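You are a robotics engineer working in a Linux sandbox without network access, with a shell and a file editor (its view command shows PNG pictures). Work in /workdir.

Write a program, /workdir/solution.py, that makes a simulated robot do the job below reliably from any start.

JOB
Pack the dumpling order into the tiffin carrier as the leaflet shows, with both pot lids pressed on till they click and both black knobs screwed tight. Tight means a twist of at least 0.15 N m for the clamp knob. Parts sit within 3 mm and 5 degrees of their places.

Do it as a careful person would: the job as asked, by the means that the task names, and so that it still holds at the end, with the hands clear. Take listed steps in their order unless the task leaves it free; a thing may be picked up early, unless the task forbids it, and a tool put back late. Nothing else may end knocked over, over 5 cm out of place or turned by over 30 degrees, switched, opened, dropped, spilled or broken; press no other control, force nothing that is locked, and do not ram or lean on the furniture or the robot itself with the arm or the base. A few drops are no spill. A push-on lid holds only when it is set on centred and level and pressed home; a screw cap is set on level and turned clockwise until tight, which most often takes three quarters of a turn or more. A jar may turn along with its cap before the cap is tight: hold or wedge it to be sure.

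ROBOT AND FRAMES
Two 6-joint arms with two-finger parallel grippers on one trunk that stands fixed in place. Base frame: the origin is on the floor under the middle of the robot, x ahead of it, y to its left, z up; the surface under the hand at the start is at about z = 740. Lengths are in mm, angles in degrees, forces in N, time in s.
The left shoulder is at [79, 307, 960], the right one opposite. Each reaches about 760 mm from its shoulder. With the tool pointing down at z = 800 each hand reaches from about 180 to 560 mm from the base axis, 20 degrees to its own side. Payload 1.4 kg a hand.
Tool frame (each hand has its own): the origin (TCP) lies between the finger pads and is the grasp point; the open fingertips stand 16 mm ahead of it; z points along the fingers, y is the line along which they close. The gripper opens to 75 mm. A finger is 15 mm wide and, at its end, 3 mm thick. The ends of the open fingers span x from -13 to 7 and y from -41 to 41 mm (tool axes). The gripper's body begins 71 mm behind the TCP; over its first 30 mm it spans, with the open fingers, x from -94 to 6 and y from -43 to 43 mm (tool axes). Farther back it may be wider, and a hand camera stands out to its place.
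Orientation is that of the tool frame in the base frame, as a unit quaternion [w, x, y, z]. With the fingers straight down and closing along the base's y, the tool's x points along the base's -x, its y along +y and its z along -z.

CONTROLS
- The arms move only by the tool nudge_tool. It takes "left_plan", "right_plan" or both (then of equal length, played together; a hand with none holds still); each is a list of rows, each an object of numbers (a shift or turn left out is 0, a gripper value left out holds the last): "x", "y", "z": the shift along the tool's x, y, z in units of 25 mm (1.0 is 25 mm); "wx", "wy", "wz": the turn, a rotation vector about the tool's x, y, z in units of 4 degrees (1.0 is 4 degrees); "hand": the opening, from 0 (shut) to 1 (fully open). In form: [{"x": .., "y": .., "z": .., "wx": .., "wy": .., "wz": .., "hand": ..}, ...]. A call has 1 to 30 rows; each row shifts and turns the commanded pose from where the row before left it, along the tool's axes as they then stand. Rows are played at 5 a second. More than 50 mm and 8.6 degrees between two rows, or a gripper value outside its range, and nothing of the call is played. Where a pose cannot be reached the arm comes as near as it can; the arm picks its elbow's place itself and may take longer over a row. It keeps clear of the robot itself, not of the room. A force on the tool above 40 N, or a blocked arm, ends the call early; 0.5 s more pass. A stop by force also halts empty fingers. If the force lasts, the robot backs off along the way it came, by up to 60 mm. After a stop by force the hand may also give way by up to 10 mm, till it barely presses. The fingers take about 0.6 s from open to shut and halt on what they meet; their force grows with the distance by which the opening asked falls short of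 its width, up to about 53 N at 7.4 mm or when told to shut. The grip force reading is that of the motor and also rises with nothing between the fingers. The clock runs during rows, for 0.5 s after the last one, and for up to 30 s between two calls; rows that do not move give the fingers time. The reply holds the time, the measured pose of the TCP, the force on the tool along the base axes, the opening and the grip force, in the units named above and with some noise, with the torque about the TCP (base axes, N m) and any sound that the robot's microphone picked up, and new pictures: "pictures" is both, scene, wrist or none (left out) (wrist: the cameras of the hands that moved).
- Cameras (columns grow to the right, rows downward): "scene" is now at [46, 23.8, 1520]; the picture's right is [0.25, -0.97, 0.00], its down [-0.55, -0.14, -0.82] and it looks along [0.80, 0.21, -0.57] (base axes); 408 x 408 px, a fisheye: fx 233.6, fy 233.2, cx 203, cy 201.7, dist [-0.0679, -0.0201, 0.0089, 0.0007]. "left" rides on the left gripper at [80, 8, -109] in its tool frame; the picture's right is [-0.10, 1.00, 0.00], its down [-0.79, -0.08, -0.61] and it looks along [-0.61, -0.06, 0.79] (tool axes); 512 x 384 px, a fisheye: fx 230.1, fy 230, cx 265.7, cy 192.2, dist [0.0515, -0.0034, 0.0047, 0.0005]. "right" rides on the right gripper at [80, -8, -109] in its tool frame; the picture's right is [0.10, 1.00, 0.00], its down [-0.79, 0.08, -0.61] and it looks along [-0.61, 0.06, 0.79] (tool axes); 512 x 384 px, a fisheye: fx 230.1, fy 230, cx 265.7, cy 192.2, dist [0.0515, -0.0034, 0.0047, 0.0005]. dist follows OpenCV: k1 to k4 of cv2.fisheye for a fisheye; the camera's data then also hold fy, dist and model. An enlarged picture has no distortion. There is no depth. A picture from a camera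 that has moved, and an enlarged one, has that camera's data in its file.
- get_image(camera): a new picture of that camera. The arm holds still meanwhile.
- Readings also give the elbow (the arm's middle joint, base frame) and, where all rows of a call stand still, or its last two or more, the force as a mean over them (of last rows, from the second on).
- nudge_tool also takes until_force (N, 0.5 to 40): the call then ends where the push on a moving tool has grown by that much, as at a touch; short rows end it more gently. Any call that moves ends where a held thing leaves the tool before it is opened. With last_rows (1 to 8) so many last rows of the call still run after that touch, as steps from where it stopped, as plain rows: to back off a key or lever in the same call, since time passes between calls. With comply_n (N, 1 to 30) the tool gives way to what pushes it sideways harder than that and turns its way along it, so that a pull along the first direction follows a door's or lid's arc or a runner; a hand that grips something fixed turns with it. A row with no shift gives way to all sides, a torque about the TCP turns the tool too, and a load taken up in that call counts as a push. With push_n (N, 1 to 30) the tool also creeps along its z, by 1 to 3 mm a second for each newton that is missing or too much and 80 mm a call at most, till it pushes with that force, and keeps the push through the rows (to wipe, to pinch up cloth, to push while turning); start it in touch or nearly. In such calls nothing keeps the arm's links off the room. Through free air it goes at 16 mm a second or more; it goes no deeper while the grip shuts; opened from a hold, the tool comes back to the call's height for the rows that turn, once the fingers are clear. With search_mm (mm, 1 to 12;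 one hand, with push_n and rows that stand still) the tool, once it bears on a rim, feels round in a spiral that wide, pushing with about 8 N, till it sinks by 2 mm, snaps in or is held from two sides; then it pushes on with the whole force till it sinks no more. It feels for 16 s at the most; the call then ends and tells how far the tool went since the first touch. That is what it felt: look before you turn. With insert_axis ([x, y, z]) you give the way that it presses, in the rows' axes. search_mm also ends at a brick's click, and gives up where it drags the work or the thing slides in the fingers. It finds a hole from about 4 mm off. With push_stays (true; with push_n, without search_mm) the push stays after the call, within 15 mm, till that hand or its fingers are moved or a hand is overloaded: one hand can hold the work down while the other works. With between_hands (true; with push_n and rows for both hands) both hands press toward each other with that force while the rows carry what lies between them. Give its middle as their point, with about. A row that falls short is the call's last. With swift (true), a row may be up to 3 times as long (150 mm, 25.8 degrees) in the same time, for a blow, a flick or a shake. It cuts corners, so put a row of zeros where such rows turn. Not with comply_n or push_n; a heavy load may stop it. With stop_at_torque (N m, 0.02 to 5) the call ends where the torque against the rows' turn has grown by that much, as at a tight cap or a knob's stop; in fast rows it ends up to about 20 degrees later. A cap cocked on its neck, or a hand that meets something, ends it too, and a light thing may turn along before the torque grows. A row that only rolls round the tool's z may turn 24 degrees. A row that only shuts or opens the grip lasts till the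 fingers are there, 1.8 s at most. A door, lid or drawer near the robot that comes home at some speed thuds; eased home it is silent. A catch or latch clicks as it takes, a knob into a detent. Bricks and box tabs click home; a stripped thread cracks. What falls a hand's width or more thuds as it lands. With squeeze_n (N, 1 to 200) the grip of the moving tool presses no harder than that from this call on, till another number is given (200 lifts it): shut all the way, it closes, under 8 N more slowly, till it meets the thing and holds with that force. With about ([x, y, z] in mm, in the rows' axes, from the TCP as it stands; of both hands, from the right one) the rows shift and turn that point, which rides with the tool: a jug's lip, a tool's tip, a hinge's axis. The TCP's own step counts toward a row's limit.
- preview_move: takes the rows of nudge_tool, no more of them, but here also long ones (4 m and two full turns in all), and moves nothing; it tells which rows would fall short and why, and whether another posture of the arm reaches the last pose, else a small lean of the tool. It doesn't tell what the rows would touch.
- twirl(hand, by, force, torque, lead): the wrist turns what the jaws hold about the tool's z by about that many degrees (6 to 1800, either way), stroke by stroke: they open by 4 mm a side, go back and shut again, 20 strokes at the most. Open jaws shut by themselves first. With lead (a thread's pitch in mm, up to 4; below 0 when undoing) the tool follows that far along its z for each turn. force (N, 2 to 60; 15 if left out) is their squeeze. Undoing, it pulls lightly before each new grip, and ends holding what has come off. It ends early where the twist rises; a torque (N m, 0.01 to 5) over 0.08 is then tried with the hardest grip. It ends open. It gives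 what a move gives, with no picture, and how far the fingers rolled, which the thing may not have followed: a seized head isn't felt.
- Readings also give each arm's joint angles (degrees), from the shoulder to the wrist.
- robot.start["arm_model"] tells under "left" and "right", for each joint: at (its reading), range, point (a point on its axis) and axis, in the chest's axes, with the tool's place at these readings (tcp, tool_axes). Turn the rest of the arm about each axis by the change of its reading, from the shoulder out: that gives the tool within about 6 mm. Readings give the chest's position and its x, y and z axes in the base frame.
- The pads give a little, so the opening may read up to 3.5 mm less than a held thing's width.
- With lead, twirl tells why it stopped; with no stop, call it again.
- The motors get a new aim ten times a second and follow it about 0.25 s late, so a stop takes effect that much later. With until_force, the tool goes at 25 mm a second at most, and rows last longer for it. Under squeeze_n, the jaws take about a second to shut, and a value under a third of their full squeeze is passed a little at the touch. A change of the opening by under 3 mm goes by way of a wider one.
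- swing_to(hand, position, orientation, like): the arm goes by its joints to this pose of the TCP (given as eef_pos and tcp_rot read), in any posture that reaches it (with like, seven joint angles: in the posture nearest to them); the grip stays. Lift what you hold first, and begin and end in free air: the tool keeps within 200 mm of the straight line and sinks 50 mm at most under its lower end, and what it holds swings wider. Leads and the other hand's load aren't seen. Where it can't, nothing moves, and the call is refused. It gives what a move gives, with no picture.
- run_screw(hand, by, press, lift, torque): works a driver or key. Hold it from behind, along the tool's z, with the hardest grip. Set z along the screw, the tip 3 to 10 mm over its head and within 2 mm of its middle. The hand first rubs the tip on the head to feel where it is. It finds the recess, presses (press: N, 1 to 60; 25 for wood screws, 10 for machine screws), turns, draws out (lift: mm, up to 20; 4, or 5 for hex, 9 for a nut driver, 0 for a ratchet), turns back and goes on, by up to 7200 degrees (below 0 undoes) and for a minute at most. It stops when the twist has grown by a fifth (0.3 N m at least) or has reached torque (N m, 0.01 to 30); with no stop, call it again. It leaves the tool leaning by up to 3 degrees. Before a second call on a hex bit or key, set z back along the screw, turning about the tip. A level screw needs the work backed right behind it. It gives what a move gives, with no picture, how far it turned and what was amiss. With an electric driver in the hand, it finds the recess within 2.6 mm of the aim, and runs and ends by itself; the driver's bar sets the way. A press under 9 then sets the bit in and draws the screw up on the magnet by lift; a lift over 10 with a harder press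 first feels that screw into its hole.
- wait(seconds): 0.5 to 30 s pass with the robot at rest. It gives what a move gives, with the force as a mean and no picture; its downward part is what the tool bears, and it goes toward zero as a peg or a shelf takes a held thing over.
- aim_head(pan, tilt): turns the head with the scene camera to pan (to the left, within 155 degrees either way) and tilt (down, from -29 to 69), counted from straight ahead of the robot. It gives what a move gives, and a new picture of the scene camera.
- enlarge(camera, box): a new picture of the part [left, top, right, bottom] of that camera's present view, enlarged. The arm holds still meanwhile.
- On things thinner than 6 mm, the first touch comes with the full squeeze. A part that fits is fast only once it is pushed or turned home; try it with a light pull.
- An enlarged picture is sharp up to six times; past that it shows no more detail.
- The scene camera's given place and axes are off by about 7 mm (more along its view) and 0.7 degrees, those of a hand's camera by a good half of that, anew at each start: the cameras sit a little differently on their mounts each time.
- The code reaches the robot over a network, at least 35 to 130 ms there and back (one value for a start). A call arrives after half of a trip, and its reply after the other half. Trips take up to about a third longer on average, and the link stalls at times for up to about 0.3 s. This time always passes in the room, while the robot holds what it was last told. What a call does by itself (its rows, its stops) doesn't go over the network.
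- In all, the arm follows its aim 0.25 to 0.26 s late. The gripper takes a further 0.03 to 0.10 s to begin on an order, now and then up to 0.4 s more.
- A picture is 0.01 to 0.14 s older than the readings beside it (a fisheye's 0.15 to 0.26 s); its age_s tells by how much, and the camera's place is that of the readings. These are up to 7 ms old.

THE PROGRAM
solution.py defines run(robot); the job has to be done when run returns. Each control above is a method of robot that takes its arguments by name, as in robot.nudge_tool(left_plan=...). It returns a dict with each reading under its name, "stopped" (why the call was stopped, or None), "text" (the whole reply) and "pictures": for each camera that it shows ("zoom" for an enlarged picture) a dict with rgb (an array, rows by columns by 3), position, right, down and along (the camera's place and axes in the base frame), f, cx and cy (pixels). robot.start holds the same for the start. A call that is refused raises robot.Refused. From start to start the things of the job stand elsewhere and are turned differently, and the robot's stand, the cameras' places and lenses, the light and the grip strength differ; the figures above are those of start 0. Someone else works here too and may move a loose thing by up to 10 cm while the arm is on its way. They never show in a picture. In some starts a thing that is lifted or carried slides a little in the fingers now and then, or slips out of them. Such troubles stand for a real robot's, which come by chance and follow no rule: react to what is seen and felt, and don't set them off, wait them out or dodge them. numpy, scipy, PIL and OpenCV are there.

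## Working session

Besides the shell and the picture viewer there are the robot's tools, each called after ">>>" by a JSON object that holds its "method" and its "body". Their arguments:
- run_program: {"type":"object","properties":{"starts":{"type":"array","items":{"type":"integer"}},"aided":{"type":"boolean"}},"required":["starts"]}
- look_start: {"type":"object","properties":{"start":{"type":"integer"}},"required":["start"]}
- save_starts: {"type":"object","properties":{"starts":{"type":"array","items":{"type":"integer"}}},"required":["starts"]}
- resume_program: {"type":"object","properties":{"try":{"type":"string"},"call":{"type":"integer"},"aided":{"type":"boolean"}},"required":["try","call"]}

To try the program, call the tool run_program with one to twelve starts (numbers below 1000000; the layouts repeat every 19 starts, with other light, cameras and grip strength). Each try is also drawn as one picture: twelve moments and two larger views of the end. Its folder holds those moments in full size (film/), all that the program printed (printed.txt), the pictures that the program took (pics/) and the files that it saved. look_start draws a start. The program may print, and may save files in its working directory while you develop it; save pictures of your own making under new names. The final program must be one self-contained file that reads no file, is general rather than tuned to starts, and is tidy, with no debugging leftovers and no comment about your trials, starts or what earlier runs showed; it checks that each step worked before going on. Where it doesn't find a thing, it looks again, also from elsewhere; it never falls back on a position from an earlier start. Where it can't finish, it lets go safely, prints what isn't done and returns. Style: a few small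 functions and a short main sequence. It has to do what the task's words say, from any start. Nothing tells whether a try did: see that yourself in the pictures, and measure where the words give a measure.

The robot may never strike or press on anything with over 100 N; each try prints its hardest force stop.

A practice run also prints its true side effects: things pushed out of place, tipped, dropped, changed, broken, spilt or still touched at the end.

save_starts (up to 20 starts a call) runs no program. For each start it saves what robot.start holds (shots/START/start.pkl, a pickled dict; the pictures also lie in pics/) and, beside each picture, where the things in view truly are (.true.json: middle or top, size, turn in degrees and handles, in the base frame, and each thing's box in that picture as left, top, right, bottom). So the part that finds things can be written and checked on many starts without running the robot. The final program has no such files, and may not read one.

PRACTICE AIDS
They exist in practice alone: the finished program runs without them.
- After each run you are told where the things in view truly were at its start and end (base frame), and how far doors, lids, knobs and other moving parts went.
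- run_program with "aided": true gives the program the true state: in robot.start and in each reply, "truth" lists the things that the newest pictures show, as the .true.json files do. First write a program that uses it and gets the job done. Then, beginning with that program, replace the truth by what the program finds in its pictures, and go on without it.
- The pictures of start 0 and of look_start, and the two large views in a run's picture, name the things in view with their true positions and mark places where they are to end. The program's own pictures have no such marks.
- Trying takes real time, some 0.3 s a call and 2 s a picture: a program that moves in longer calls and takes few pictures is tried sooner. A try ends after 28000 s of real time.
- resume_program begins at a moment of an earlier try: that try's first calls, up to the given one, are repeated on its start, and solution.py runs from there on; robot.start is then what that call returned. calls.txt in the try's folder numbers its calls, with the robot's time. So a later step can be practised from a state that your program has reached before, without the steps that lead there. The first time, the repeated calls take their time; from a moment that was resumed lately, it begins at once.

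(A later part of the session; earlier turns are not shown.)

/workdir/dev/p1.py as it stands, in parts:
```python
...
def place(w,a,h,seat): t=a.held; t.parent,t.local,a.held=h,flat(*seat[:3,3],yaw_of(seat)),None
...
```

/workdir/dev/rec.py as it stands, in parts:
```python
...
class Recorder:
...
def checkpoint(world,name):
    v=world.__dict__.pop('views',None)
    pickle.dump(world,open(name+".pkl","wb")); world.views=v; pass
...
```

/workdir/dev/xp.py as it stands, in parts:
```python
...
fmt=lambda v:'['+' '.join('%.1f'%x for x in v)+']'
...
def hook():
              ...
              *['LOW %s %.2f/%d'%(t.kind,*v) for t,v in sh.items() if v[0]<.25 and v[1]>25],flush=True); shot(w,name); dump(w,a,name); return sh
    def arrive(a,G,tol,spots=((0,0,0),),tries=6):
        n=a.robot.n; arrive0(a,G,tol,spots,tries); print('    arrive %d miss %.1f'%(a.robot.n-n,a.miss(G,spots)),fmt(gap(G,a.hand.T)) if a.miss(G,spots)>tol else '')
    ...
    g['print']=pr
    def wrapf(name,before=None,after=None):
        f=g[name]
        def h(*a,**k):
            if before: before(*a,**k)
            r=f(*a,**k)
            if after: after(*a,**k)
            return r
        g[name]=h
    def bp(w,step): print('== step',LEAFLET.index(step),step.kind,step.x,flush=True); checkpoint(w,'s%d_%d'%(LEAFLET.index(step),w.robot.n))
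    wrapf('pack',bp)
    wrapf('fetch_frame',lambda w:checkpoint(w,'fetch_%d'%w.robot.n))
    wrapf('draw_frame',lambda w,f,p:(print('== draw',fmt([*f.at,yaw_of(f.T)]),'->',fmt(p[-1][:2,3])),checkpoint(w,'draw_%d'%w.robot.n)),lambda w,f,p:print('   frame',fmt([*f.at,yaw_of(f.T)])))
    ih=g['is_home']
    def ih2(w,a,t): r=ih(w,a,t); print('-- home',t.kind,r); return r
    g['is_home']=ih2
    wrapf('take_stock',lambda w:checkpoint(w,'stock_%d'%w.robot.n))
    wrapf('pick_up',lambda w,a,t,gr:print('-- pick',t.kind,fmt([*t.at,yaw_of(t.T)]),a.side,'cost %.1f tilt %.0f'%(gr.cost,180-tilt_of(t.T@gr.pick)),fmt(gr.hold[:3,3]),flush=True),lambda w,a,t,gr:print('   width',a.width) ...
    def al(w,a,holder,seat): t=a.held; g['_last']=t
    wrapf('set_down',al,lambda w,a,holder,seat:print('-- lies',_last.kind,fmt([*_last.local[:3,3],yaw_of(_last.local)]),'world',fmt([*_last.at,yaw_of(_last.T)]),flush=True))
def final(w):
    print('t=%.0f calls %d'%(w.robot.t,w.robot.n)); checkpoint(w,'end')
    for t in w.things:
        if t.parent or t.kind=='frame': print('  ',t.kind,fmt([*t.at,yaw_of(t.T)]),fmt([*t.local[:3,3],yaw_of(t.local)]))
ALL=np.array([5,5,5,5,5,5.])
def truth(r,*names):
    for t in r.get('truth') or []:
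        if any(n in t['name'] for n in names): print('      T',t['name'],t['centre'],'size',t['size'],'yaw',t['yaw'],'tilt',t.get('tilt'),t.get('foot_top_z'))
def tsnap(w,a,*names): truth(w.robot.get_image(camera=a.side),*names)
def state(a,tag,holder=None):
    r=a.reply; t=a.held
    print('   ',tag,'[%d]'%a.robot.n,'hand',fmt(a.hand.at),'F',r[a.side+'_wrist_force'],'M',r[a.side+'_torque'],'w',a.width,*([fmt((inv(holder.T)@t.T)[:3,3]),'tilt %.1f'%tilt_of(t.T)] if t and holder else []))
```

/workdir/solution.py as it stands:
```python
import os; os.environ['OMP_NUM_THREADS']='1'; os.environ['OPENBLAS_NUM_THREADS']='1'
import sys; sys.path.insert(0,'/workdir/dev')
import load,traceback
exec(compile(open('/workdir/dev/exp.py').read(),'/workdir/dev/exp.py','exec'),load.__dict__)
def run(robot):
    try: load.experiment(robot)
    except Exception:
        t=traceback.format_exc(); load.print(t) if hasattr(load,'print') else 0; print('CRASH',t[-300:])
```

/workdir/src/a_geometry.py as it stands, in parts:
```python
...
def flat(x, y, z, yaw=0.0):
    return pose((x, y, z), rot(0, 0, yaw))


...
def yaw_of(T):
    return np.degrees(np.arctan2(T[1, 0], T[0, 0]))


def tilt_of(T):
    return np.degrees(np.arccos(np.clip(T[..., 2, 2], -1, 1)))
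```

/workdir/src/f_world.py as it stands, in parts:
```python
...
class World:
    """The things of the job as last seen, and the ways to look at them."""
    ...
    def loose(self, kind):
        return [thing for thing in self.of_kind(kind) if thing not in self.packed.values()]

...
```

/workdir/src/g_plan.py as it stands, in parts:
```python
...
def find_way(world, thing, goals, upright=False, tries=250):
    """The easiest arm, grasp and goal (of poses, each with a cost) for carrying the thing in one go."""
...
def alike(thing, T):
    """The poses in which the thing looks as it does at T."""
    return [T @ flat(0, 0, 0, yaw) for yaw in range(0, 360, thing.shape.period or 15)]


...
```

```bash
cd /workdir; cat src/h_moves.py src/i_main.py
```

```text
# ---------------------------------------------------------------- picking up and setting down

# For each kind: the squeeze, and the width of what lies between the fingers.
GRIPS = {"parcel": (3, 23.5), "pot": (25, 38), "dish": (25, 35), "lid": (30, 45), "knob": (40, 25.7),
         "cover": (50, 23), "handle": (50, 14.4)}
TIN_GRIP = (200, 2.8)
ROOM = Thing("room", np.eye(4))


def expect(condition, trouble):
    if not condition:
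        raise Setback(trouble)


def go(arm, goal, step=20.0, **options):
    stopped = arm.move(goal, step, **options)
    expect(not stopped and arm.miss(goal) < 35, stopped or "the %s hand is blocked" % arm.side)


def park(world, arm):
    if abs(arm.target - PARKED).max() > 5:
        stopped = arm.follow(route(world, arm, PARKED, arm.width))
        expect(not stopped, stopped)


def travel(world, arm, goal, opening=None):
    stopped = arm.follow(route(world, arm, arm.aim(goal), opening or arm.width), opening=opening)
    expect(not stopped, stopped)


def use(world, arm):
    """Gets the other arm out of this one's way."""
    for other in world.arms:
        if other is not arm:
            park(world, other)
    world.busy = arm


def back_off(world, arm, thing):
    go(arm, backed(arm.hand.T, way_out(world, arm, arm.hand.T, arm.width, thing) or 56), 9)


def see(world, arm, thing, shift):
    """Looks at a thing that may be off by about shift: along the rod that it is on, or else lying flat."""
    freedom = level(shift, shift * 30 / thing.shape.size * bool(thing.shape.period))
    if thing.parent and thing.parent.kind == "frame":
        freedom = np.array([0, 0, shift, 0, 0, 0])
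    share, seen = world.look(arm, {thing: freedom}, reach=max(6, 1.6 * shift))[thing]
    expect(share > (.25 if thing.parent else .4) and seen > 8, "the %s is not where it was" % thing.kind)


def reach_for(world, arm, thing, tool, opening):
    """Brings the open fingers round the thing, to the pose tool in its frame."""
    back = way_out(world, arm, thing.T @ tool, opening, thing)
    expect(back, "no room for the hand at the %s" % thing.kind)
    travel(world, arm, backed(thing.T @ tool, back), opening)
    see(world, arm, thing, 4)
    arm.arrive(backed(thing.T @ tool, 26), 1.5)
    see(world, arm, thing, 1.5)
    go(arm, thing.T @ tool, 7)
    if 1.4 < arm.miss(thing.T @ tool) < 5:
        arm.trim(.6)
        arm.arrive(thing.T @ tool, 1.4, tries=2)
    expect(arm.miss(thing.T @ tool) < 4, "the hand can't get to the %s" % thing.kind)


def pick_up(world, arm, thing, grasp):
    use(world, arm)
    reach_for(world, arm, thing, grasp.pick, grasp.opening)
    tool, (force, width) = thing.T @ grasp.pick, GRIPS.get(thing.kind, TIN_GRIP)
    up = way_out(world, arm, tool, grasp.opening, thing, load_of(thing, grasp.hold)) or 40
    plumb = pose(R=rot(0, np.degrees(np.arctan2(-grasp.hold[2, 0], -grasp.hold[2, 2])), 0))
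    arm.pads.local = pose(apply(inv(arm.hand.T), tool[:3, 3]) * (1, 0, 1)) @ plumb
    arm.grip(0, force)
    expect(max(width - 5, 1.2) < arm.width < width + 4, "the fingers missed the %s" % thing.kind)
    arm.held, thing.parent, thing.local = thing, arm.pads, inv(grasp.hold @ plumb)
    if thing.kind == "parcel":
        thing.shape = parcel_shape(arm.width + .5)
    go(arm, shifted(tool, up * UP), 10)
    arm.trim()
    check_held(world, arm, 3, .8)


def check_held(world, arm, across=.25, down=1.5, close=()):
    """Measures how the thing lies in the fingers; it may have moved so far across and down."""
    thing = arm.held
    shares = world.look(arm, {arm.pads: slide(thing, across, down)}, close, 3 + 1.7 * max(across, down))
    expect(shares[thing][0] > .35, "the %s has slipped" % thing.kind)
    return shares


def holding_at(arm, T):
    """The tool's pose at which what it holds is at T."""
    return T @ inv(arm.held.T) @ arm.hand.T


def clearance_over(world, arm, T, least=-2.0):
    """How far above T the held thing is in the open; None if the hand can't lift it there."""
    tool = holding_at(arm, T)
    return way_out(world, arm, tool, release_width(arm.held), arm.held, load_of(arm.held, inv(T) @ tool), least)


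def easiest_seat(world, arm, holder, options):
    """Of poses in the holder's frame, each with a cost, the easiest for the thing as it lies in the hand."""
    poses, costs = map(np.array, zip(*options))
    costs = costs + strain(arm, holding_at(arm, holder.T @ poses))
    for least, k in itertools.product((NEAR, 0, -2), costs.argsort()[:min(80, np.isfinite(costs).sum())]):
        if clearance_over(world, arm, holder.T @ poses[k], least):
            return poses[k]
    raise Setback("no room to set the %s down" % arm.held.kind)


def bring(world, arm, goal):
    """Carries the held thing to the open air over its goal."""
    travel(world, arm, holding_at(arm, shifted(goal, (clearance_over(world, arm, goal) or 60) * UP)))


def align(world, arm, holder, seat, height, tolerance, close=False):
    """Holds the thing over its seat (a pose in the holder's frame), by eye."""
    thing = arm.held
    ends = [(x, 0, 0) for x in (-1, 1)] * np.array(thing.shape.corners[:, 0].max() * .9 * bool(thing.shape.period))
    for k in range(5):
        spots = [(apply(thing.T, end + (0, 0, 12)), 70) for end in np.unique(ends, axis=0)] if close and k else ()
        shares = check_held(world, arm, close=spots)
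        expect(agreement({part: shares[part] for part in world.stack()}) > .25, "the carrier is not where it was")
        tool, spots = holding_at(arm, shifted(holder.T @ seat, height * UP)), apply(inv(arm.hand.T) @ thing.T, ends)
        if k and arm.miss(tool, spots) < tolerance + .1 * (k - 1):
            return
        arm.arrive(tool, .9 * tolerance, spots)


def let_go(world, arm, holder, seat):
    """Opens the fingers and draws them back; should they meet something as they open, it tries a little higher."""
    thing = arm.held
    for _ in range(3):
        if arm.grip(release_width(thing)) > release_width(thing) - 2:
            break
        arm.grip(0, GRIPS.get(thing.kind, TIN_GRIP)[0])
        go(arm, shifted(arm.true(arm.target), 2.5 * UP))
    arm.held, arm.bias, thing.shape = None, arm.bias * .3, SHAPES[thing.kind]
    thing.parent, thing.local = None if holder is ROOM else holder, flat(*seat[:3, 3], yaw_of(seat))
    back_off(world, arm, thing)


def set_down(world, arm, spot):
    """Sets the held thing on the table."""
    thing = arm.held
    bring(world, arm, spot)
    check_held(world, arm)
    arm.arrive(holding_at(arm, shifted(spot, 10 * UP)), 2)
    go(arm, holding_at(arm, spot), 4)
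    let_go(world, arm, ROOM, spot)
    thing.local[2, 3] = TABLE
    see(world, arm, thing, 2.5)


def set_in(world, arm, tin, seat):
    """Sets the held thing into its bay or ring."""
    thing = arm.held
    bring(world, arm, tin.T @ seat)
    align(world, arm, tin, seat, 10, 1.1)
    go(arm, holding_at(arm, shifted(tin.T @ seat, -UP)), 4)
    let_go(world, arm, tin, seat)
    see(world, arm, thing, 2)
    turn = wrap(yaw_of(thing.local) - yaw_of(seat))
    expect(norm(thing.local[:2, 3] - seat[:2, 3]) < 2.6 and abs(turn) < 4, "the %s is off its place" % thing.kind)


def cap(world, arm, tin, seat):
    """Sets the held lid on its pot; unless it clicks at once, the shut fingers press it home."""
    lid, arm.clicked = arm.held, False
    pot = min(world.of_kind("pot"), key=lambda pot: norm(pot.at - apply(tin.T, seat[:3, 3])))
    bring(world, arm, tin.T @ seat)
    world.look(arm, {pot: level(.7, 0)})
    seat = flat(*pot.local[:2, 3], seat[2, 3], yaw_of(seat))
    align(world, arm, tin, seat, 12, .9, close=True)
    go(arm, holding_at(arm, shifted(tin.T @ seat, -3 * UP)), 3)
    let_go(world, arm, tin, seat)
    if not arm.clicked:
        arm, grasp = stand_over(world, lid)
        arm.clicked, top = False, backed(pose((0, 0, 10), grasp.hold[:3, :3]), 16)
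        reach_for(world, arm, lid, backed(top, 5), 0)
        for depth in (9, 16, 24):
            if not arm.clicked:
                go(arm, backed(lid.T @ top, -depth), 4)
        go(arm, backed(lid.T @ top, 60), 9)
    expect(arm.clicked, "the lid doesn't click")


def stand_over(world, thing):
    """The arm and the upright grasp with which to work on a thing where it is."""
    way = find_way(world, thing, [(thing.T, 0)], upright=True)
    expect(way, "no hand gets at the %s" % thing.kind)
    use(world, way.arm)
    return way.arm, way.grasp


def is_home(world, arm, thing):
    """Whether a thing on the rods has gone all the way down."""
    seat, spots = thing.local, thing.shape.corners * (1, 1, 0)
    close = [(apply(thing.T, (0, 0, 10)), max(2.4 * thing.shape.size, 80))]
    freedom = np.array([.7, .7, 3, 2, 2, .5] if thing.shape.big else [.3, .3, 3, 0, 0, 0])
    share, _ = world.look(arm, {thing: freedom}, close)[thing]
    proud, thing.local = (apply(thing.local, spots)[:, 2] - seat[2, 3]).max(), seat
    return share > .4 and proud < 3.5


def thread(world, arm, frame, seat):
    """Lowers the held thing's eyes over the rods, down to its seat. After a miss it aims a little nearer or farther."""
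    thing = arm.held
    eyes = np.array([(x, 0, EYE_TOP - 3 if "tin" in thing.kind else 0) for x in ((-ROD, ROD) if thing.shape.big else [0])])
    above = ROD_TOP - eyes[0, 2] - seat[2, 3]
    bring(world, arm, frame.T @ seat)
    for shift in (0, 1.3, -2.6, 1.3, 2.6, -5.2, 2.6):
        arm.pads.local = arm.pads.local @ pose((shift, 0, 0))
        align(world, arm, frame, seat, above + 4.5, .9, close=True)
        go(arm, holding_at(arm, shifted(frame.T @ seat, (above - (10 if thing.shape.big else 14)) * UP)), 2.5)
        check_held(world, arm, down=3, close=[(p, 70) for p in apply(thing.T, eyes)])
        at = apply(inv(frame.T) @ thing.T, eyes)
        if at[:, 2].max() < ROD_TOP - 4.5 and norm(abs(at[:, :2]) - (ROD, 0), axis=1).max() < 4:
            break
        go(arm, shifted(arm.hand.T, 14 * UP), 5)
    else:
        raise Setback("the %s won't go onto the rods" % thing.kind)
    for height in [*np.arange(above - 50, 10, -45), *[6] * (above > 25)]:
        go(arm, holding_at(arm, shifted(frame.T @ seat, height * UP)), 5)
        check_held(world, arm)
    go(arm, holding_at(arm, shifted(frame.T @ seat, -2.5 * UP)), 4)
    let_go(world, arm, frame, seat)
    if not is_home(world, arm, thing):
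        thing.attach(None)
        raise Setback("the %s hasn't gone down the rods" % thing.kind)


def screw(world, knob, tight):
    """Turns a knob on its rod down by some turns, or till a fresh grip finds it tight."""
    arm, grasp = stand_over(world, knob)
    reach_for(world, arm, knob, grasp.pick, grasp.opening)
    start, fast = knob.local[2, 3], False
    for _ in range(5 if tight else 1):
        if not fast:
            rolled, stopped = arm.twirl(1080)
            fast = stopped and rolled < 45
    back_off(world, arm, knob)
    arm.reset()
    knob.local[2, 3] = KNOB_SEAT if tight else start - 3 * LEAD
    see(world, arm, knob, 4)
    expect(fast == tight and knob.local[2, 3] < (KNOB_SEAT + 2.5 if tight else THREAD_TOP - 1.2), "the knob isn't down")


# ---------------------------------------------------------------- making room, and bringing things within reach

def put_aside(world, thing, spots):
    """Carries the thing to one of the spots (the first ones rather), if a hand can."""
    goals = [(T, k / 4) for k, spot in enumerate(spots) for T in alike(thing, spot)]
    way = goals and find_way(world, thing, goals)
    if way:
        pick_up(world, way.arm, thing, way.grasp)
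        set_down(world, way.arm, easiest_seat(world, way.arm, ROOM, goals))
    return bool(way)


def clear_away(world, thing, reserved):
    return put_aside(world, thing, itertools.islice(free_spots(world, thing, reserved), 16))


def rake(world, thing, arm, tool, stroke):
    """Draws the thing toward the robot with the shut fingers, and finds it anew."""
    use(world, arm)
    hook = inv(thing.T) @ tool
    travel(world, arm, shifted(tool, 32 * UP), 0)
    see(world, arm, thing, 4)
    arm.arrive(shifted(thing.T @ hook, 18 * UP), 1.5)
    see(world, arm, thing, 1.5)
    go(arm, thing.T @ hook, 5)
    go(arm, shifted(thing.T @ hook, stroke), 7)
    thing.T = shifted(thing.T, stroke)
    go(arm, shifted(arm.hand.T, 40 * UP), 7)
    park(world, arm)
    world.forget(thing)
    world.survey()


def bring_near(world, thing, goals):
    """For a thing that no hand carries to a goal in one go: sets it down half way, rakes it, or clears its front."""
    def leads_on(spot):
        with thing.supposed(spot):
            way = find_way(world, thing, goals, tries=40)
        return way and way.cost < 5

    if put_aside(world, thing, filter(leads_on, itertools.islice(free_spots(world, thing), 30))):
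        return
    if way := "tin" not in thing.kind and find_rake(world, thing):
        return rake(world, thing, *way)
    front = thing.at + np.outer(np.arange(0, 130, 20), (-1, 0, 0)) + 10 * UP
    others = sorted((other for other in world.things if not other.parent and other not in (thing, world.stack()[0])),
                    key=lambda other: other.distance(front).min())
    expect(any(clear_away(world, other, [Thing(other.kind, other.T)]) for other in others if other.distance(front).min() < 60),
           "the %s is out of reach" % thing.kind)


def draw_frame(world, frame, path):
    """Draws the frame along the path with a hand on each rod."""
    holds = {arm: rod_grasp(world, arm, frame, path) for arm in world.arms}
    for arm, hold in holds.items():
        reach_for(world, arm, frame, hold, 30)
    for arm in holds:
        arm.grip(0)
        expect(3 < arm.width < 8, "the fingers missed a rod")
    play({arm: [arm.aim(shifted(T @ hold, 6 * UP)) for T in path[:1] + path] for arm, hold in holds.items()})
    for arm in holds:
        arm.trim()
    play({arm: [arm.aim(shifted(path[-1] @ hold, z * UP)) for z in (6, 6, 3, 0, -3)] for arm, hold in holds.items()})
    shift = np.mean([arm.hand.at - (path[-1] @ hold)[:3, 3] for arm, hold in holds.items()], 0)
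    frame.T = shifted(path[-1], shift * (1, 1, 0))
    for arm in holds:
        arm.grip(30)
        arm.bias = arm.bias * 0
    for arm in holds:
        back_off(world, arm, frame)
        see(world, arm, frame, 6)


def fetch_frame(world):
    frame = world.of_kind("frame")[0]
    path, blockers = plan_station(world, frame)
    reserved = [Thing("frame", T) for T in [*path[::2], *shifted(path[-1], box((-20, 20), (-20, 20), [0]))]]
    while blockers:
        moved = next((thing for thing in blockers if clear_away(world, thing, reserved)), None)
        expect(moved, "the frame's way can't be cleared")
        blockers.remove(moved)
    draw_frame(world, frame, path)


# ---------------------------------------------------------------- the job

# A step brings a thing of a kind to x and z in the frame of its holder; one with no way to place it screws a knob down.
Step = collections.namedtuple("Step", "place kind holder x z")
LEAFLET = [Step(thread, "blue tin", "frame", 0, PLATE),
           *(Step(set_in, "parcel", "blue tin", x, TIN_FLOOR) for x in BAYS),
           Step(thread, "yellow tin", "frame", 0, PLATE + TIN_HEIGHT),
           *(Step(set_in, "parcel", "yellow tin", x, TIN_FLOOR) for x in BAYS),
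           Step(thread, "red tin", "frame", 0, PLATE + 2 * TIN_HEIGHT),
           Step(set_in, "dish", "red tin", 0, TIN_FLOOR),
           *(Step(set_in, "pot", "red tin", x, TIN_FLOOR) for x in RINGS),
           *(Step(cap, "lid", "red tin", x, LID_SEAT) for x in RINGS),
           Step(thread, "cover", "frame", 0, PLATE + 3 * TIN_HEIGHT),
           Step(thread, "handle", "frame", 0, KNOB_SEAT - STRAP),
           *(Step(thread, "knob", "frame", x, THREAD_TOP) for x in (-ROD, ROD)),
           # One knob is run part way down first, or the other would lever the handle's far end up.
           Step(None, "knob", "frame", ROD, KNOB_SEAT + 3),
           *(Step(None, "knob", "frame", x, KNOB_SEAT) for x in (-ROD, ROD))]


def open_steps(world):
    return [step for step in LEAFLET if world.packed.get(step) not in world.things]


def pack(world, step):
    """Brings the easiest thing of the step's kind to its place; if none can be brought, one is got nearer."""
    holder, loose = world.of_kind(step.holder)[0], world.loose(step.kind)
    options = seats(loose[0], step.x, step.z)
    goals = [(holder.T @ T, cost) for T, cost in options]
    loose = [thing for thing in loose if thing.at[2] > TABLE + PLATE] or loose
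    ways = {thing: way for thing in loose if (way := find_way(world, thing, goals))}
    if not ways:
        return bring_near(world, min(loose, key=lambda thing: thing.at[0]), goals)
    thing = min(ways, key=lambda thing: ways[thing].cost)
    arm = ways[thing].arm
    pick_up(world, arm, thing, ways[thing].grasp)
    step.place(world, arm, holder, easiest_seat(world, arm, holder, options))
    world.packed[step] = thing


def tighten(world, step):
    knob = min(world.of_kind("knob"), key=lambda knob: abs(knob.local[0, 3] - step.x))
    screw(world, knob, step.z == KNOB_SEAT)
    world.packed[step] = knob


def outlook(arm, x, y, z, pitch=0, roll=0):
    """A pose from which the hand's camera overlooks the table; y and roll count toward the arm's own side."""
    side = SIDES[arm.side]
    return pose((x, y * side, z), attitude(-8 * side, pitch) @ rot(0, 0, roll * side))


def get_ready(world):
    """Finds the parts, and learns where the hands and their cameras truly are."""
    play({arm: sweep(arm.q, PARKED, 5) for arm in world.arms})
    world.survey()
    for arm in world.arms:
        world.find_fingertips(arm)
        arm.follow(sweep(arm.q, arm.aim(outlook(arm, 430, 220, 940)), 5))
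        world.find_bearings(arm)
        for T in (outlook(arm, 560, 250, 920, pitch=30), outlook(arm, 480, 260, 900, roll=75)):
            travel(world, arm, T)
            world.look(arm, reach=10)
        park(world, arm)


def lay_down(world, arm):
    """Lifts the held thing clear and puts it on the nearest free spot that the hand reaches."""
    thing = arm.held
    go(arm, shifted(arm.hand.T, (clearance_over(world, arm, thing.T) or 20) * UP), 6)
    world.look(arm, {arm.pads: slide(thing, 6, 6)}, reach=14)
    spots = itertools.islice(free_spots(world, thing), 40)
    goals = [(shifted(T, drop * UP), k / 4 + 10 * drop)
             for k, spot in enumerate(spots) for T in alike(thing, spot)[::1 if thing.shape.period else 3] for drop in (0, 6)]
    expect(goals, "no room for the %s" % thing.kind)
    set_down(world, arm, easiest_seat(world, arm, ROOM, goals))


def withdraw(world, arm):
    """Ends whatever the hand was doing: it lays down what it still holds, opens and parks."""
    if thing := arm.held:
        force, width = GRIPS.get(thing.kind, TIN_GRIP)
        if arm.grip(0, force) > max(width - 5, 1.2):
            lay_down(world, arm)
        else:
            arm.held = None
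            world.forget(thing)
    if abs(arm.target - PARKED).max() > 5:
        arm.grip(min(arm.width + 8, 75))
        if clearance(world, arm, arm.q[None], arm.width, None)[0] < WIDE:
            go(arm, backed(arm.hand.T, 40), 8)
        park(world, arm)
        arm.reset()


def find_missing(world):
    """Looks for what the scene camera didn't find with the hands' cameras."""
    for arm, (x, y) in itertools.product(world.arms, ((480, 120), (480, 380), (380, 200))):
        if world.missing():
            use(world, arm)
            travel(world, arm, outlook(arm, x, y, 960, pitch=15), 75)
            world.look(arm)
            world.seek(TopView([arm.snap()], world.bounds))
    expect(not world.missing(), "not found: %s" % ", ".join(world.missing()))


def clear_hands(world):
    for arm in world.arms:
        withdraw(world, arm)


def take_stock(world):
    clear_hands(world)
    world.survey()
    find_missing(world)


def frame_is_near(world):
    frame = world.of_kind("frame")[0]
    return (frame.at[0] < max(world.bounds[0] + 42, 430) + 20 and abs(frame.at[1]) < 50
            and abs(wrap(yaw_of(frame.T) - 90, 180)) < 15)


def advance(world, step):
    if not world.packed and not frame_is_near(world):
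        fetch_frame(world)
    else:
        (pack if step.place else tighten)(world, step)


def attempt(action, world, *details):
    """Whether the action went through without a setback."""
    try:
        action(world, *details)
        return True
    except (Setback, world.robot.Refused) as trouble:
        print("Setback:", trouble)
        return False


def work(world):
    """Does the open steps in order, and takes stock after each setback. Returns when done or getting nowhere."""
    tries, sure = collections.Counter(), True
    while (steps := open_steps(world)) and tries[steps[0]] < 8:
        tries[steps[0]] += 1
        sure = (sure and not world.missing() or attempt(take_stock, world)) and attempt(advance, world, steps[0])


def run(robot):
    world = World(robot)
    attempt(get_ready, world)
    work(world)
    if not any(attempt(clear_hands, world) for _ in range(3)):
        print("Not done: clearing the hands")
    for step in open_steps(world):
        print("Not done: %s the %s (%s)" % ("placing" if step.place else "screwing down", step.kind, step.holder))
```

```bash
cd /workdir; cat dev/rec.py dev/exp.py dev/p1.py dev/v1.py dev/js.py dev/ed.py dev/d1.py; ls runs
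```

```text
"""development only: records calls, saves overlays and checkpoints"""
import os,pickle,time,copy
class Recorder:
    def __init__(s,robot,n=0): s._r=robot; s.start=robot.start; s.Refused=robot.Refused; s.n=n; s.f=open('calls.pkl','wb'); s.t=robot.start.get('time',0)
    def __getattr__(s,name):
        if name.startswith('__'): raise AttributeError(name)
        def f(**k):
            t0=time.time(); r=getattr(s._r,name)(**k); s.n+=1; s.t=r.get('time',s.t)
            pickle.dump((s.n,name,k,{a:b for a,b in r.items() if a!='pictures'},time.time()-t0),s.f); s.f.flush()
            if r.get('stopped'): print('   [%d] stopped:'%s.n,r['stopped'][:110])
            if 'sound' in r['text'].lower() or 'heard' in r['text'].lower(): print('   [%d]'%s.n,[l for l in r['text'].split('\n') if 'sound' in l.lower() or 'heard' in l.lower()])
            return r
        return f
    def __getstate__(s): return {'n':s.n}
    def __setstate__(s,d): s.__dict__.update(d)
def calls(run):
    out=[]
    with open(glob.glob(f'/workdir/runs/{run}*/calls.pkl')[0],'rb') as f:
        while True:
            try: out.append(pickle.load(f))
            except EOFError: return out
def checkpoint(world,name):
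    v=world.__dict__.pop('views',None)
    pickle.dump(world,open(name+".pkl","wb")); world.views=v; pass
def restore(robot,run,name):
    w=pickle.load(open(glob.glob(f'/workdir/runs/{run}*/{name}.pkl')[0],'rb')); R=Recorder(robot,w.robot.n); w.robot=R
    for t in w.things: t.shape=SHAPES[t.kind]
    for a in w.arms: a.robot=R; a.parts[0].shape,a.parts[1].shape=FOREARM_SHAPE,WRIST_SHAPE
    return w
def shot(world,name,views=None,things=None):
    ims=[overlay(v,things or world.things,world.hiders(),1) for v in (views or world.views)]
    H=max(i.shape[0] for i in ims); ims=[np.pad(i,((0,H-i.shape[0]),(0,0),(0,0))) for i in ims]
    cv2.imwrite('%04d_%s.jpg'%(world.robot.n,name),np.hstack(ims)[...,::-1],[1,90])
hook()
import traceback
def attempt(w,f,*a):
    try: f(*a); return True
    except (Setback,w.robot.Refused) as e:
        print('Setback',e)
    except Exception: print('!',traceback.format_exc()[-600:])
    try: take_stock(w)
    except Exception: print('!',traceback.format_exc()[-600:])
def brief(r): return [l for l in r['text'].split('\n') if not l.startswith(('left_','right_','chest','head ','time')) or 'torque' in l]
def knob(w,step):
    checkpoint(w,'knob_%d'%w.robot.n)
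    thing,way,seat=choose(w,step); fr=w.of_kind('frame')[0]; a=way.arm
    pick_up(w,a,thing,way.grasp); bring(w,a,fr.T@seat)
    rel=lambda:(inv(fr.T)@thing.T)[:3,3]
    def lk(tag): check_held(w,a,close=[(thing.at,80)]); state(a,tag,fr)
    for k in range(3):
        align(w,a,fr,seat,23,.6,close=True); checkpoint(w,'knobover_%d'%w.robot.n)
        for h in (16,12,8,4,0,-4):
            go(a,holding_at(a,shifted(fr.T@seat,h*UP)),3); lk('knob h%d'%h)
            if rel()[2]>132+h+6: break
        checkpoint(w,'knobon_%d'%w.robot.n)
        if rel()[2]<149.5: break
        go(a,shifted(a.hand.T,8*UP),4)
    print(brief(a.reply))
    T=a.true(a.target); room=[x for x in range(0,181,15) if a.room(T@flat(0,0,0,x))>5]; turn=max(x for x in room if all(y in room for y in range(0,x,15))); print('turn',turn)
    for x in range(45,turn+1,45):
        go(a,T@flat(0,0,0,x),20); lk('rolled %d'%x); print(brief(a.reply))
    z=rel()[2]; H=a.hand.T; go(a,shifted(H,9*UP),3); lk('pulled'); go(a,shifted(H,-3*UP),3); lk('back')
    if rel()[2]>149.5: raise Setback('knob not on')
    checkpoint(w,'knobtwirl_%d'%w.robot.n)
    a.held=None; thing.attach(fr)
    for k in range(14):
        z=rel()[2]; r=w.robot.twirl(hand=a.side,by=270 if k<2 else 720,force=15,torque=.2,lead=lead[0]); a.take(r); a.target,a.command=a.q,a.read; print('twirl',brief(r))
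        sh=w.look(a,{thing:np.array([.5,.5,3,.5,.5,0])},[(thing.at,80)]); print('   knob',fmt(rel()),sh[thing],'hand over knob',fmt(apply(inv(fr.T),a.hand.at)-rel()),a.width)
        checkpoint(w,'twirled_%d'%w.robot.n)
        if r['stopped'] or sh[thing][0]<.3: break
        want=pose(thing.at+19.5*UP,a.hand.T[:3,:3])
        if a.miss(want)>1.5: a.move(want,4); print('   re-centred',a.miss(want))
    a.grip(36); go(a,backed(a.hand.T,60),9); a.reset(); sh=w.look(a,{thing:np.array([.5,.5,3,.5,.5,0])},[(thing.at,80)]); print('   knob',fmt(rel()),sh[thing]); thing.local=seat
lead=[1.0]
def experiment(robot):
    w=restore(robot,'022_start7','lidpress_790'); a=w.arms[1]
    for t in w.things:
        if t.kind=='lid': t.local[2,3]=20
        if t.kind in('pot','dish','parcel'): t.local[2,3]=4
    lid=[t for t in w.of_kind('lid')][np.argmin([norm(t.at-a.hand.at) for t in w.of_kind('lid')])]
    top=pose(lid.at+(10+16)*UP,a.hand.T[:3,:3])
    for d in (4,9,14,20,28):
        a.move(shifted(top,-d*UP),4); state(a,'press %d'%d); print(brief(a.reply))
        if 'snap' in a.reply['text']: break
    go(a,shifted(top,70*UP),9); state(a,'up')
    for k in (14,15):
        for _ in range(2):
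            if attempt(w,pack,w,LEAFLET[k]): break
        else: return final(w)
        tsnap(w,w.busy,'cover','handle','frame')
    for k in (16,17): attempt(w,knob,w,LEAFLET[k])
    for a in w.arms: withdraw(w,a)
    final(w)
from load import *
import maps
W=pickle.load(open('/workdir/dev/worlds.pkl','rb'))
class Fake:
    class Refused(Exception): pass
    def __init__(s,k): s.start=pickle.load(open(f'/workdir/shots/{k}/start.pkl','rb'))
    def aim_head(s,**k): return s.start
def world(s):
    w=World(Fake(s)); w.things=[Thing(k,T) for k,T in W[s][0]]; w.bounds=tuple(W[s][1:3]); w.ground=ndimage.maximum_filter(W[s][3],25); w.busy=None; w.leeway=CELL*ndimage.distance_transform_edt(W[s][3]==TABLE)-6
    for a in w.arms: a.target=PARKED
    return w
import load as L
out=[]
def pick_up(w,a,t,g):
    out.append('%s:%s%.1f(t%.0f)'%(t.kind[:3],a.side[0],g.cost+strain(a,t.T@g.pick),180-tilt_of(t.T@g.pick))); a.hand.T=t.T@g.pick; a.pads.local=np.eye(4); a.held=t; t.parent,t.local=a.pads,inv(g.hold); w.busy=a
def set_down(w,a,spot): t=a.held; t.parent,t.local,a.held=None,spot,None; out.append('->'+fmt([*t.at[:2],yaw_of(t.T)]).replace('.0',''))
def place(w,a,h,seat): t=a.held; t.parent,t.local,a.held=h,flat(*seat[:3,3],yaw_of(seat)),None
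def rake(w,t,a,tool,stroke): out.append('**rake %s %s %s t%.0f room %.0f off %s stroke %s'%(t.kind,fmt([*t.at[:2],yaw_of(t.T)]),a.side[0],180-tilt_of(tool),a.room(tool),fmt(apply(inv(t.T)@tool,(0,0,16))),fmt(stroke))); t.T=shifted(t.T,stroke)
def draw_frame(w,f,path):
    for a in w.arms: rod_grasp(w,a,f,path)
    f.T=path[-1]; out.append('\n   ')
bn=L.bring_near
def bring_near(w,t,g): out.append('**near'); bn(w,t,g)
L.pick_up,L.set_down,L.rake,L.draw_frame,L.bring_near=pick_up,set_down,rake,draw_frame,bring_near
L.LEAFLET[:]=[s._replace(place=place) if s.place else s for s in LEAFLET]
L.screw=lambda w,k,t:out.append('screw '+stand_over(w,k)[0].side[0]); L.park=lambda w,a:0; L.take_stock=lambda w:0; L.print=lambda *a:out.append('!!'+' '.join(map(str,a)))
def sim(s):
    w=world(s); t0=time.time(); out[:]=[f's{s}']; work(w)
    print(*out,len(open_steps(w)),'%.0fs'%(time.time()-t0),flush=True)
if __name__=='__main__':
    multiprocessing.Pool(2).map(sim,[int(s) for s in sys.argv[1:]] or range(19),1)
from load import *
def crop(view,p,size,out=500,things=(),hid=(),gain=150):
    uv=view.pixels(p); h=view.f[0]*size/2/norm(p-view.camera.at); s=out/(2*h)
    M=np.array([[s,0,out/2-s*uv[0]],[0,s,out/2-s*uv[1]]])
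    rgb=view.picture['rgb'] if hasattr(view,'picture') else view.rgb*view.grey
    im=cv2.warpAffine(np.clip(255*(rgb/view.grey*gain/255)**.75,0,255).astype(np.uint8),M,(out,out),flags=cv2.INTER_CUBIC)
    for t in things:
        P,n,l=view.edges(t,hid)
        if len(P)==0: continue
        W=apply(t.T,P); off,cl,sc=view.match(W,n@t.T[:3,:3].T,l,1.5)
        for q,o,c,k in zip(view.pixels(W),off,cl,sc):
            ok=c>.5 and abs(o)<2*np.hypot(.35/k,.2)+.2
            cv2.circle(im,tuple(((M[:,:2]@q+M[:,2])*16).astype(int)),24,(0,255,255) if ok else (255,0,255),-1,cv2.LINE_AA,4)
    return im
def sheet(ims,cols,f='/workdir/pics/a.png'):
    ims=ims+[ims[0]*0]*(-len(ims)%cols)
    cv2.imwrite(f,np.vstack([np.hstack(ims[k:k+cols]) for k in range(0,len(ims),cols)])[...,::-1])
if __name__=='__main__':
    ims=[]
    for run,ns in [('021_start10',(215,220,229,233,248,272))]:
        for n in ns:
            views,things,hid,hand=undump(glob.glob(f'/workdir/runs/{run}/{n:04d}*.look')[0])
            p=min([t for t in things if t.kind=='parcel'],key=lambda t:norm(t.at-hand.at))
            ims.append(crop(views[0],apply(p.T,(0,0,8)),120,500,things,hid))
    sheet(ims,3)
import sys,glob,cv2,numpy as np
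run=glob.glob(f'/workdir/runs/{sys.argv[1]}*')[0]; cols=int(sys.argv[2]); fs=[f for p in sys.argv[3:] for f in sorted(glob.glob(f'{run}/*{p}*.jpg'))]
ims=[]
for f in fs:
    im=cv2.imread(f)
    for k in range(0,im.shape[1],512):
        t=im[:,k:k+512].copy(); cv2.putText(t,f.split('/')[-1][:-4],(4,16),0,.5,(0,0,255),1); ims.append(t)
H=max(i.shape[0] for i in ims); out=np.zeros((H*((len(ims)+cols-1)//cols),512*cols,3),np.uint8)
for j,im in enumerate(ims): out[j//cols*H:j//cols*H+im.shape[0],j%cols*512:j%cols*512+im.shape[1]]=im
cv2.imwrite('/workdir/pics/a.png',out); print(len(ims))
def sub(name,*pairs):
    import glob
    p=glob.glob('/workdir/src/%s*'%name)[0] if len(name)<3 else '/workdir/dev/'+name
    s=open(p).read()
    for a,b in zip(pairs[::2],pairs[1::2]):
        assert s.count(a)==1,(name,s.count(a),a[:80])
        s=s.replace(a,b)
    open(p,'w').write(s)
def fn(name,start,new,end=None):
    """replaces the def that begins with start (up to the next def/class/constant at the same indent)"""
    import glob,re
    p=glob.glob('/workdir/src/%s*'%name)[0]; s=open(p).read()
    assert s.count(start)==1,(name,s.count(start),start)
    a=s.index(start); ind=len(start)-len(start.lstrip())
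    m=re.compile(r'\n\n+ {0,%d}\S'%ind).search(s,a); b=m.start() if m else len(s.rstrip())
    s=s[:a]+new.strip('\n')+s[b:] if new.strip() else s[:a].rstrip('\n')+s[b:]
    open(p,'w').write(s)
from load import *
def ld(run,name):
    w=pickle.load(open(glob.glob(f'/workdir/runs/{run}*/{name}.pkl')[0],'rb')); return w
def why(w,arm,thing,T,tool,opening,hold):
    s=thing.T; thing.T=T; poses=backed(T@tool,np.arange(0,120,8.)); q=arm.joints(poses)
    r=(arm.room(poses).min(),clearance(w,arm,q,opening,thing).round(1)); thing.T=s; return r
if __name__=='__main__':
  for run in ('019_start10','019_start2'):
    w=ld(run,'end'); t=[t for t in w.of_kind('parcel') if t.parent][0]; print(run,fmt(t.local[:3,3]),yaw_of(t.local))
    G=grasps('parcel')
    for a in w.arms:
        c=G.cost+strain(a,t.T@G.pick)
        for g in np.argsort(c)[:4]:
            print(a.side,'%.1f'%c[g],fmt(G.hold[g][:3,3]),'%.0f'%(180-tilt_of(G.hold[g])),*why(w,a,t,t.T,G.pick[g],G.opening[g],G.hold[g]))
002_start1
003_start0
004_start0
004_start1
005_start0
006_start0
007_start0
008_start0
008_start17
008_start5
009_start0
010_start0
010_start1
010_start10
010_start11
010_start2
010_start3
010_start4
010_start5
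010_start6
010_start7
010_start8
010_start9
011_start12
011_start13
011_start14
011_start15
011_start16
011_start17
011_start18
012_start7
013_start7
014_start13
015_start13
016_start13
017_start7
018_start10
018_start13
018_start2
018_start7
019_start10
019_start13
019_start2
020_start13
021_start10
021_start13
021_start2
021_start7
022_start7
023_start7
```

```bash
cd /workdir/dev; python3 - <<'E'
s=open('xp.py').read()
a=s.index("    def wrapf(name"); b=s.index("def final(w)")
new='''    def wrapf(name,before=None,after=None):
        f=g[name]
        @functools.wraps(f)
        def h(*a,**k):
            if before: before(*a,**k)
            r=f(*a,**k)
            if after: after(*a,**k)
            return r
        g[name]=h
    def bp(w,step): print('== step',LEAFLET.index(step),step.kind,step.x,'[%d] t=%.0f'%(w.robot.n,w.robot.t),flush=True); checkpoint(w,'s%d_%d'%(LEAFLET.index(step),w.robot.n))
    wrapf('pack',bp); wrapf('tighten',bp)
    wrapf('fetch_frame',lambda w:checkpoint(w,'fetch_%d'%w.robot.n))
    wrapf('draw_frame',lambda w,f,p:(print('== draw',fmt([*f.at,yaw_of(f.T)]),'->',fmt(p[-1][:2,3])),checkpoint(w,'draw_%d'%w.robot.n)),lambda w,f,p:print('   frame',fmt([*f.at,yaw_of(f.T)])))
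    ih=g['is_home']
    def ih2(w,a,t): r=ih(w,a,t); print('-- home',t.kind,r); return r
    g['is_home']=ih2
    wrapf('take_stock',lambda w:checkpoint(w,'stock_%d'%w.robot.n))
    wrapf('pick_up',lambda w,a,t,gr:print('-- pick',t.kind,fmt([*t.at,yaw_of(t.T)]),a.side,'cost %.1f tilt %.0f'%(gr.cost,180-tilt_of(t.T@gr.pick)),fmt(gr.hold[:3,3]),flush=True),lambda w,a,t,gr:print('   width',a.width))
    def al(w,a,*_): g['_last']=a.held
    def lies(w,a,*_):
        t=_last; print('-- lies',t.kind,fmt([*t.local[:3,3],yaw_of(t.local)]),'world',fmt([*t.at,yaw_of(t.T)]),flush=True)
    for n in ('set_down','set_in','cap','thread'): wrapf(n,al,lies)
    def lg(w,a,holder,seat): state(a,'let go',holder)
    wrapf('let_go',lg)
    wrapf('rake',lambda w,t,a,tool,s:(print('-- rake',t.kind,fmt([*t.at,yaw_of(t.T)]),a.side,'tilt %.0f'%(180-tilt_of(tool)),fmt(s)),checkpoint(w,'rake_%d'%w.robot.n)))
    wrapf('bring_near',lambda w,t,go:print('-- near',t.kind))
    tw0=Arm.twirl
    def tw(a,angle): r=tw0(a,angle); print('   twirl',r,a.width,fmt(a.hand.at),[l for l in a.reply['text'].split('\\n') if not l.startswith(('left_','right_','chest','head ','time'))]); return r
    Arm.twirl=tw
    LEAFLET[:]=[s._replace(place=g[s.place.__name__]) if s.place else s for s in LEAFLET]
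'''
s=s[:a]+new+s[b:]
s=s.replace("spots=((0,0,0),),tries=6","spots=((0,0,0),),tries=4")
open('xp.py','w').write(s)
E
cat > exp.py <<'E'
hook()
import traceback
def attempt(action,w,*a):
    try: action(w,*a); return True
    except (Setback,w.robot.Refused) as e:
        print('Setback [%d]'%w.robot.n,e,[f.name for f in traceback.extract_tb(e.__traceback__) if f.name!='h'][-4:]); return False
def experiment(robot):
    w=World(Recorder(robot)); attempt(get_ready,w); checkpoint(w,'ready')
    for kind,z,yaw in (('cover',855,90),('blue tin',747,90),('parcel',751,0),('pot',823,0)):
        for _ in range(3):
            for t in w.loose(kind):
                goals=[(T,0) for T in alike(t,flat(400,0,z,yaw))]
                if not find_way(w,t,goals):
                    attempt(bring_near,w,t,goals) or attempt(take_stock,w); break
            else: break
    attempt(clear_hands,w); final(w)
E
cd ..; python3 -c "
import solution" && echo ok; rm -f log.txt
```

```text
ok
```

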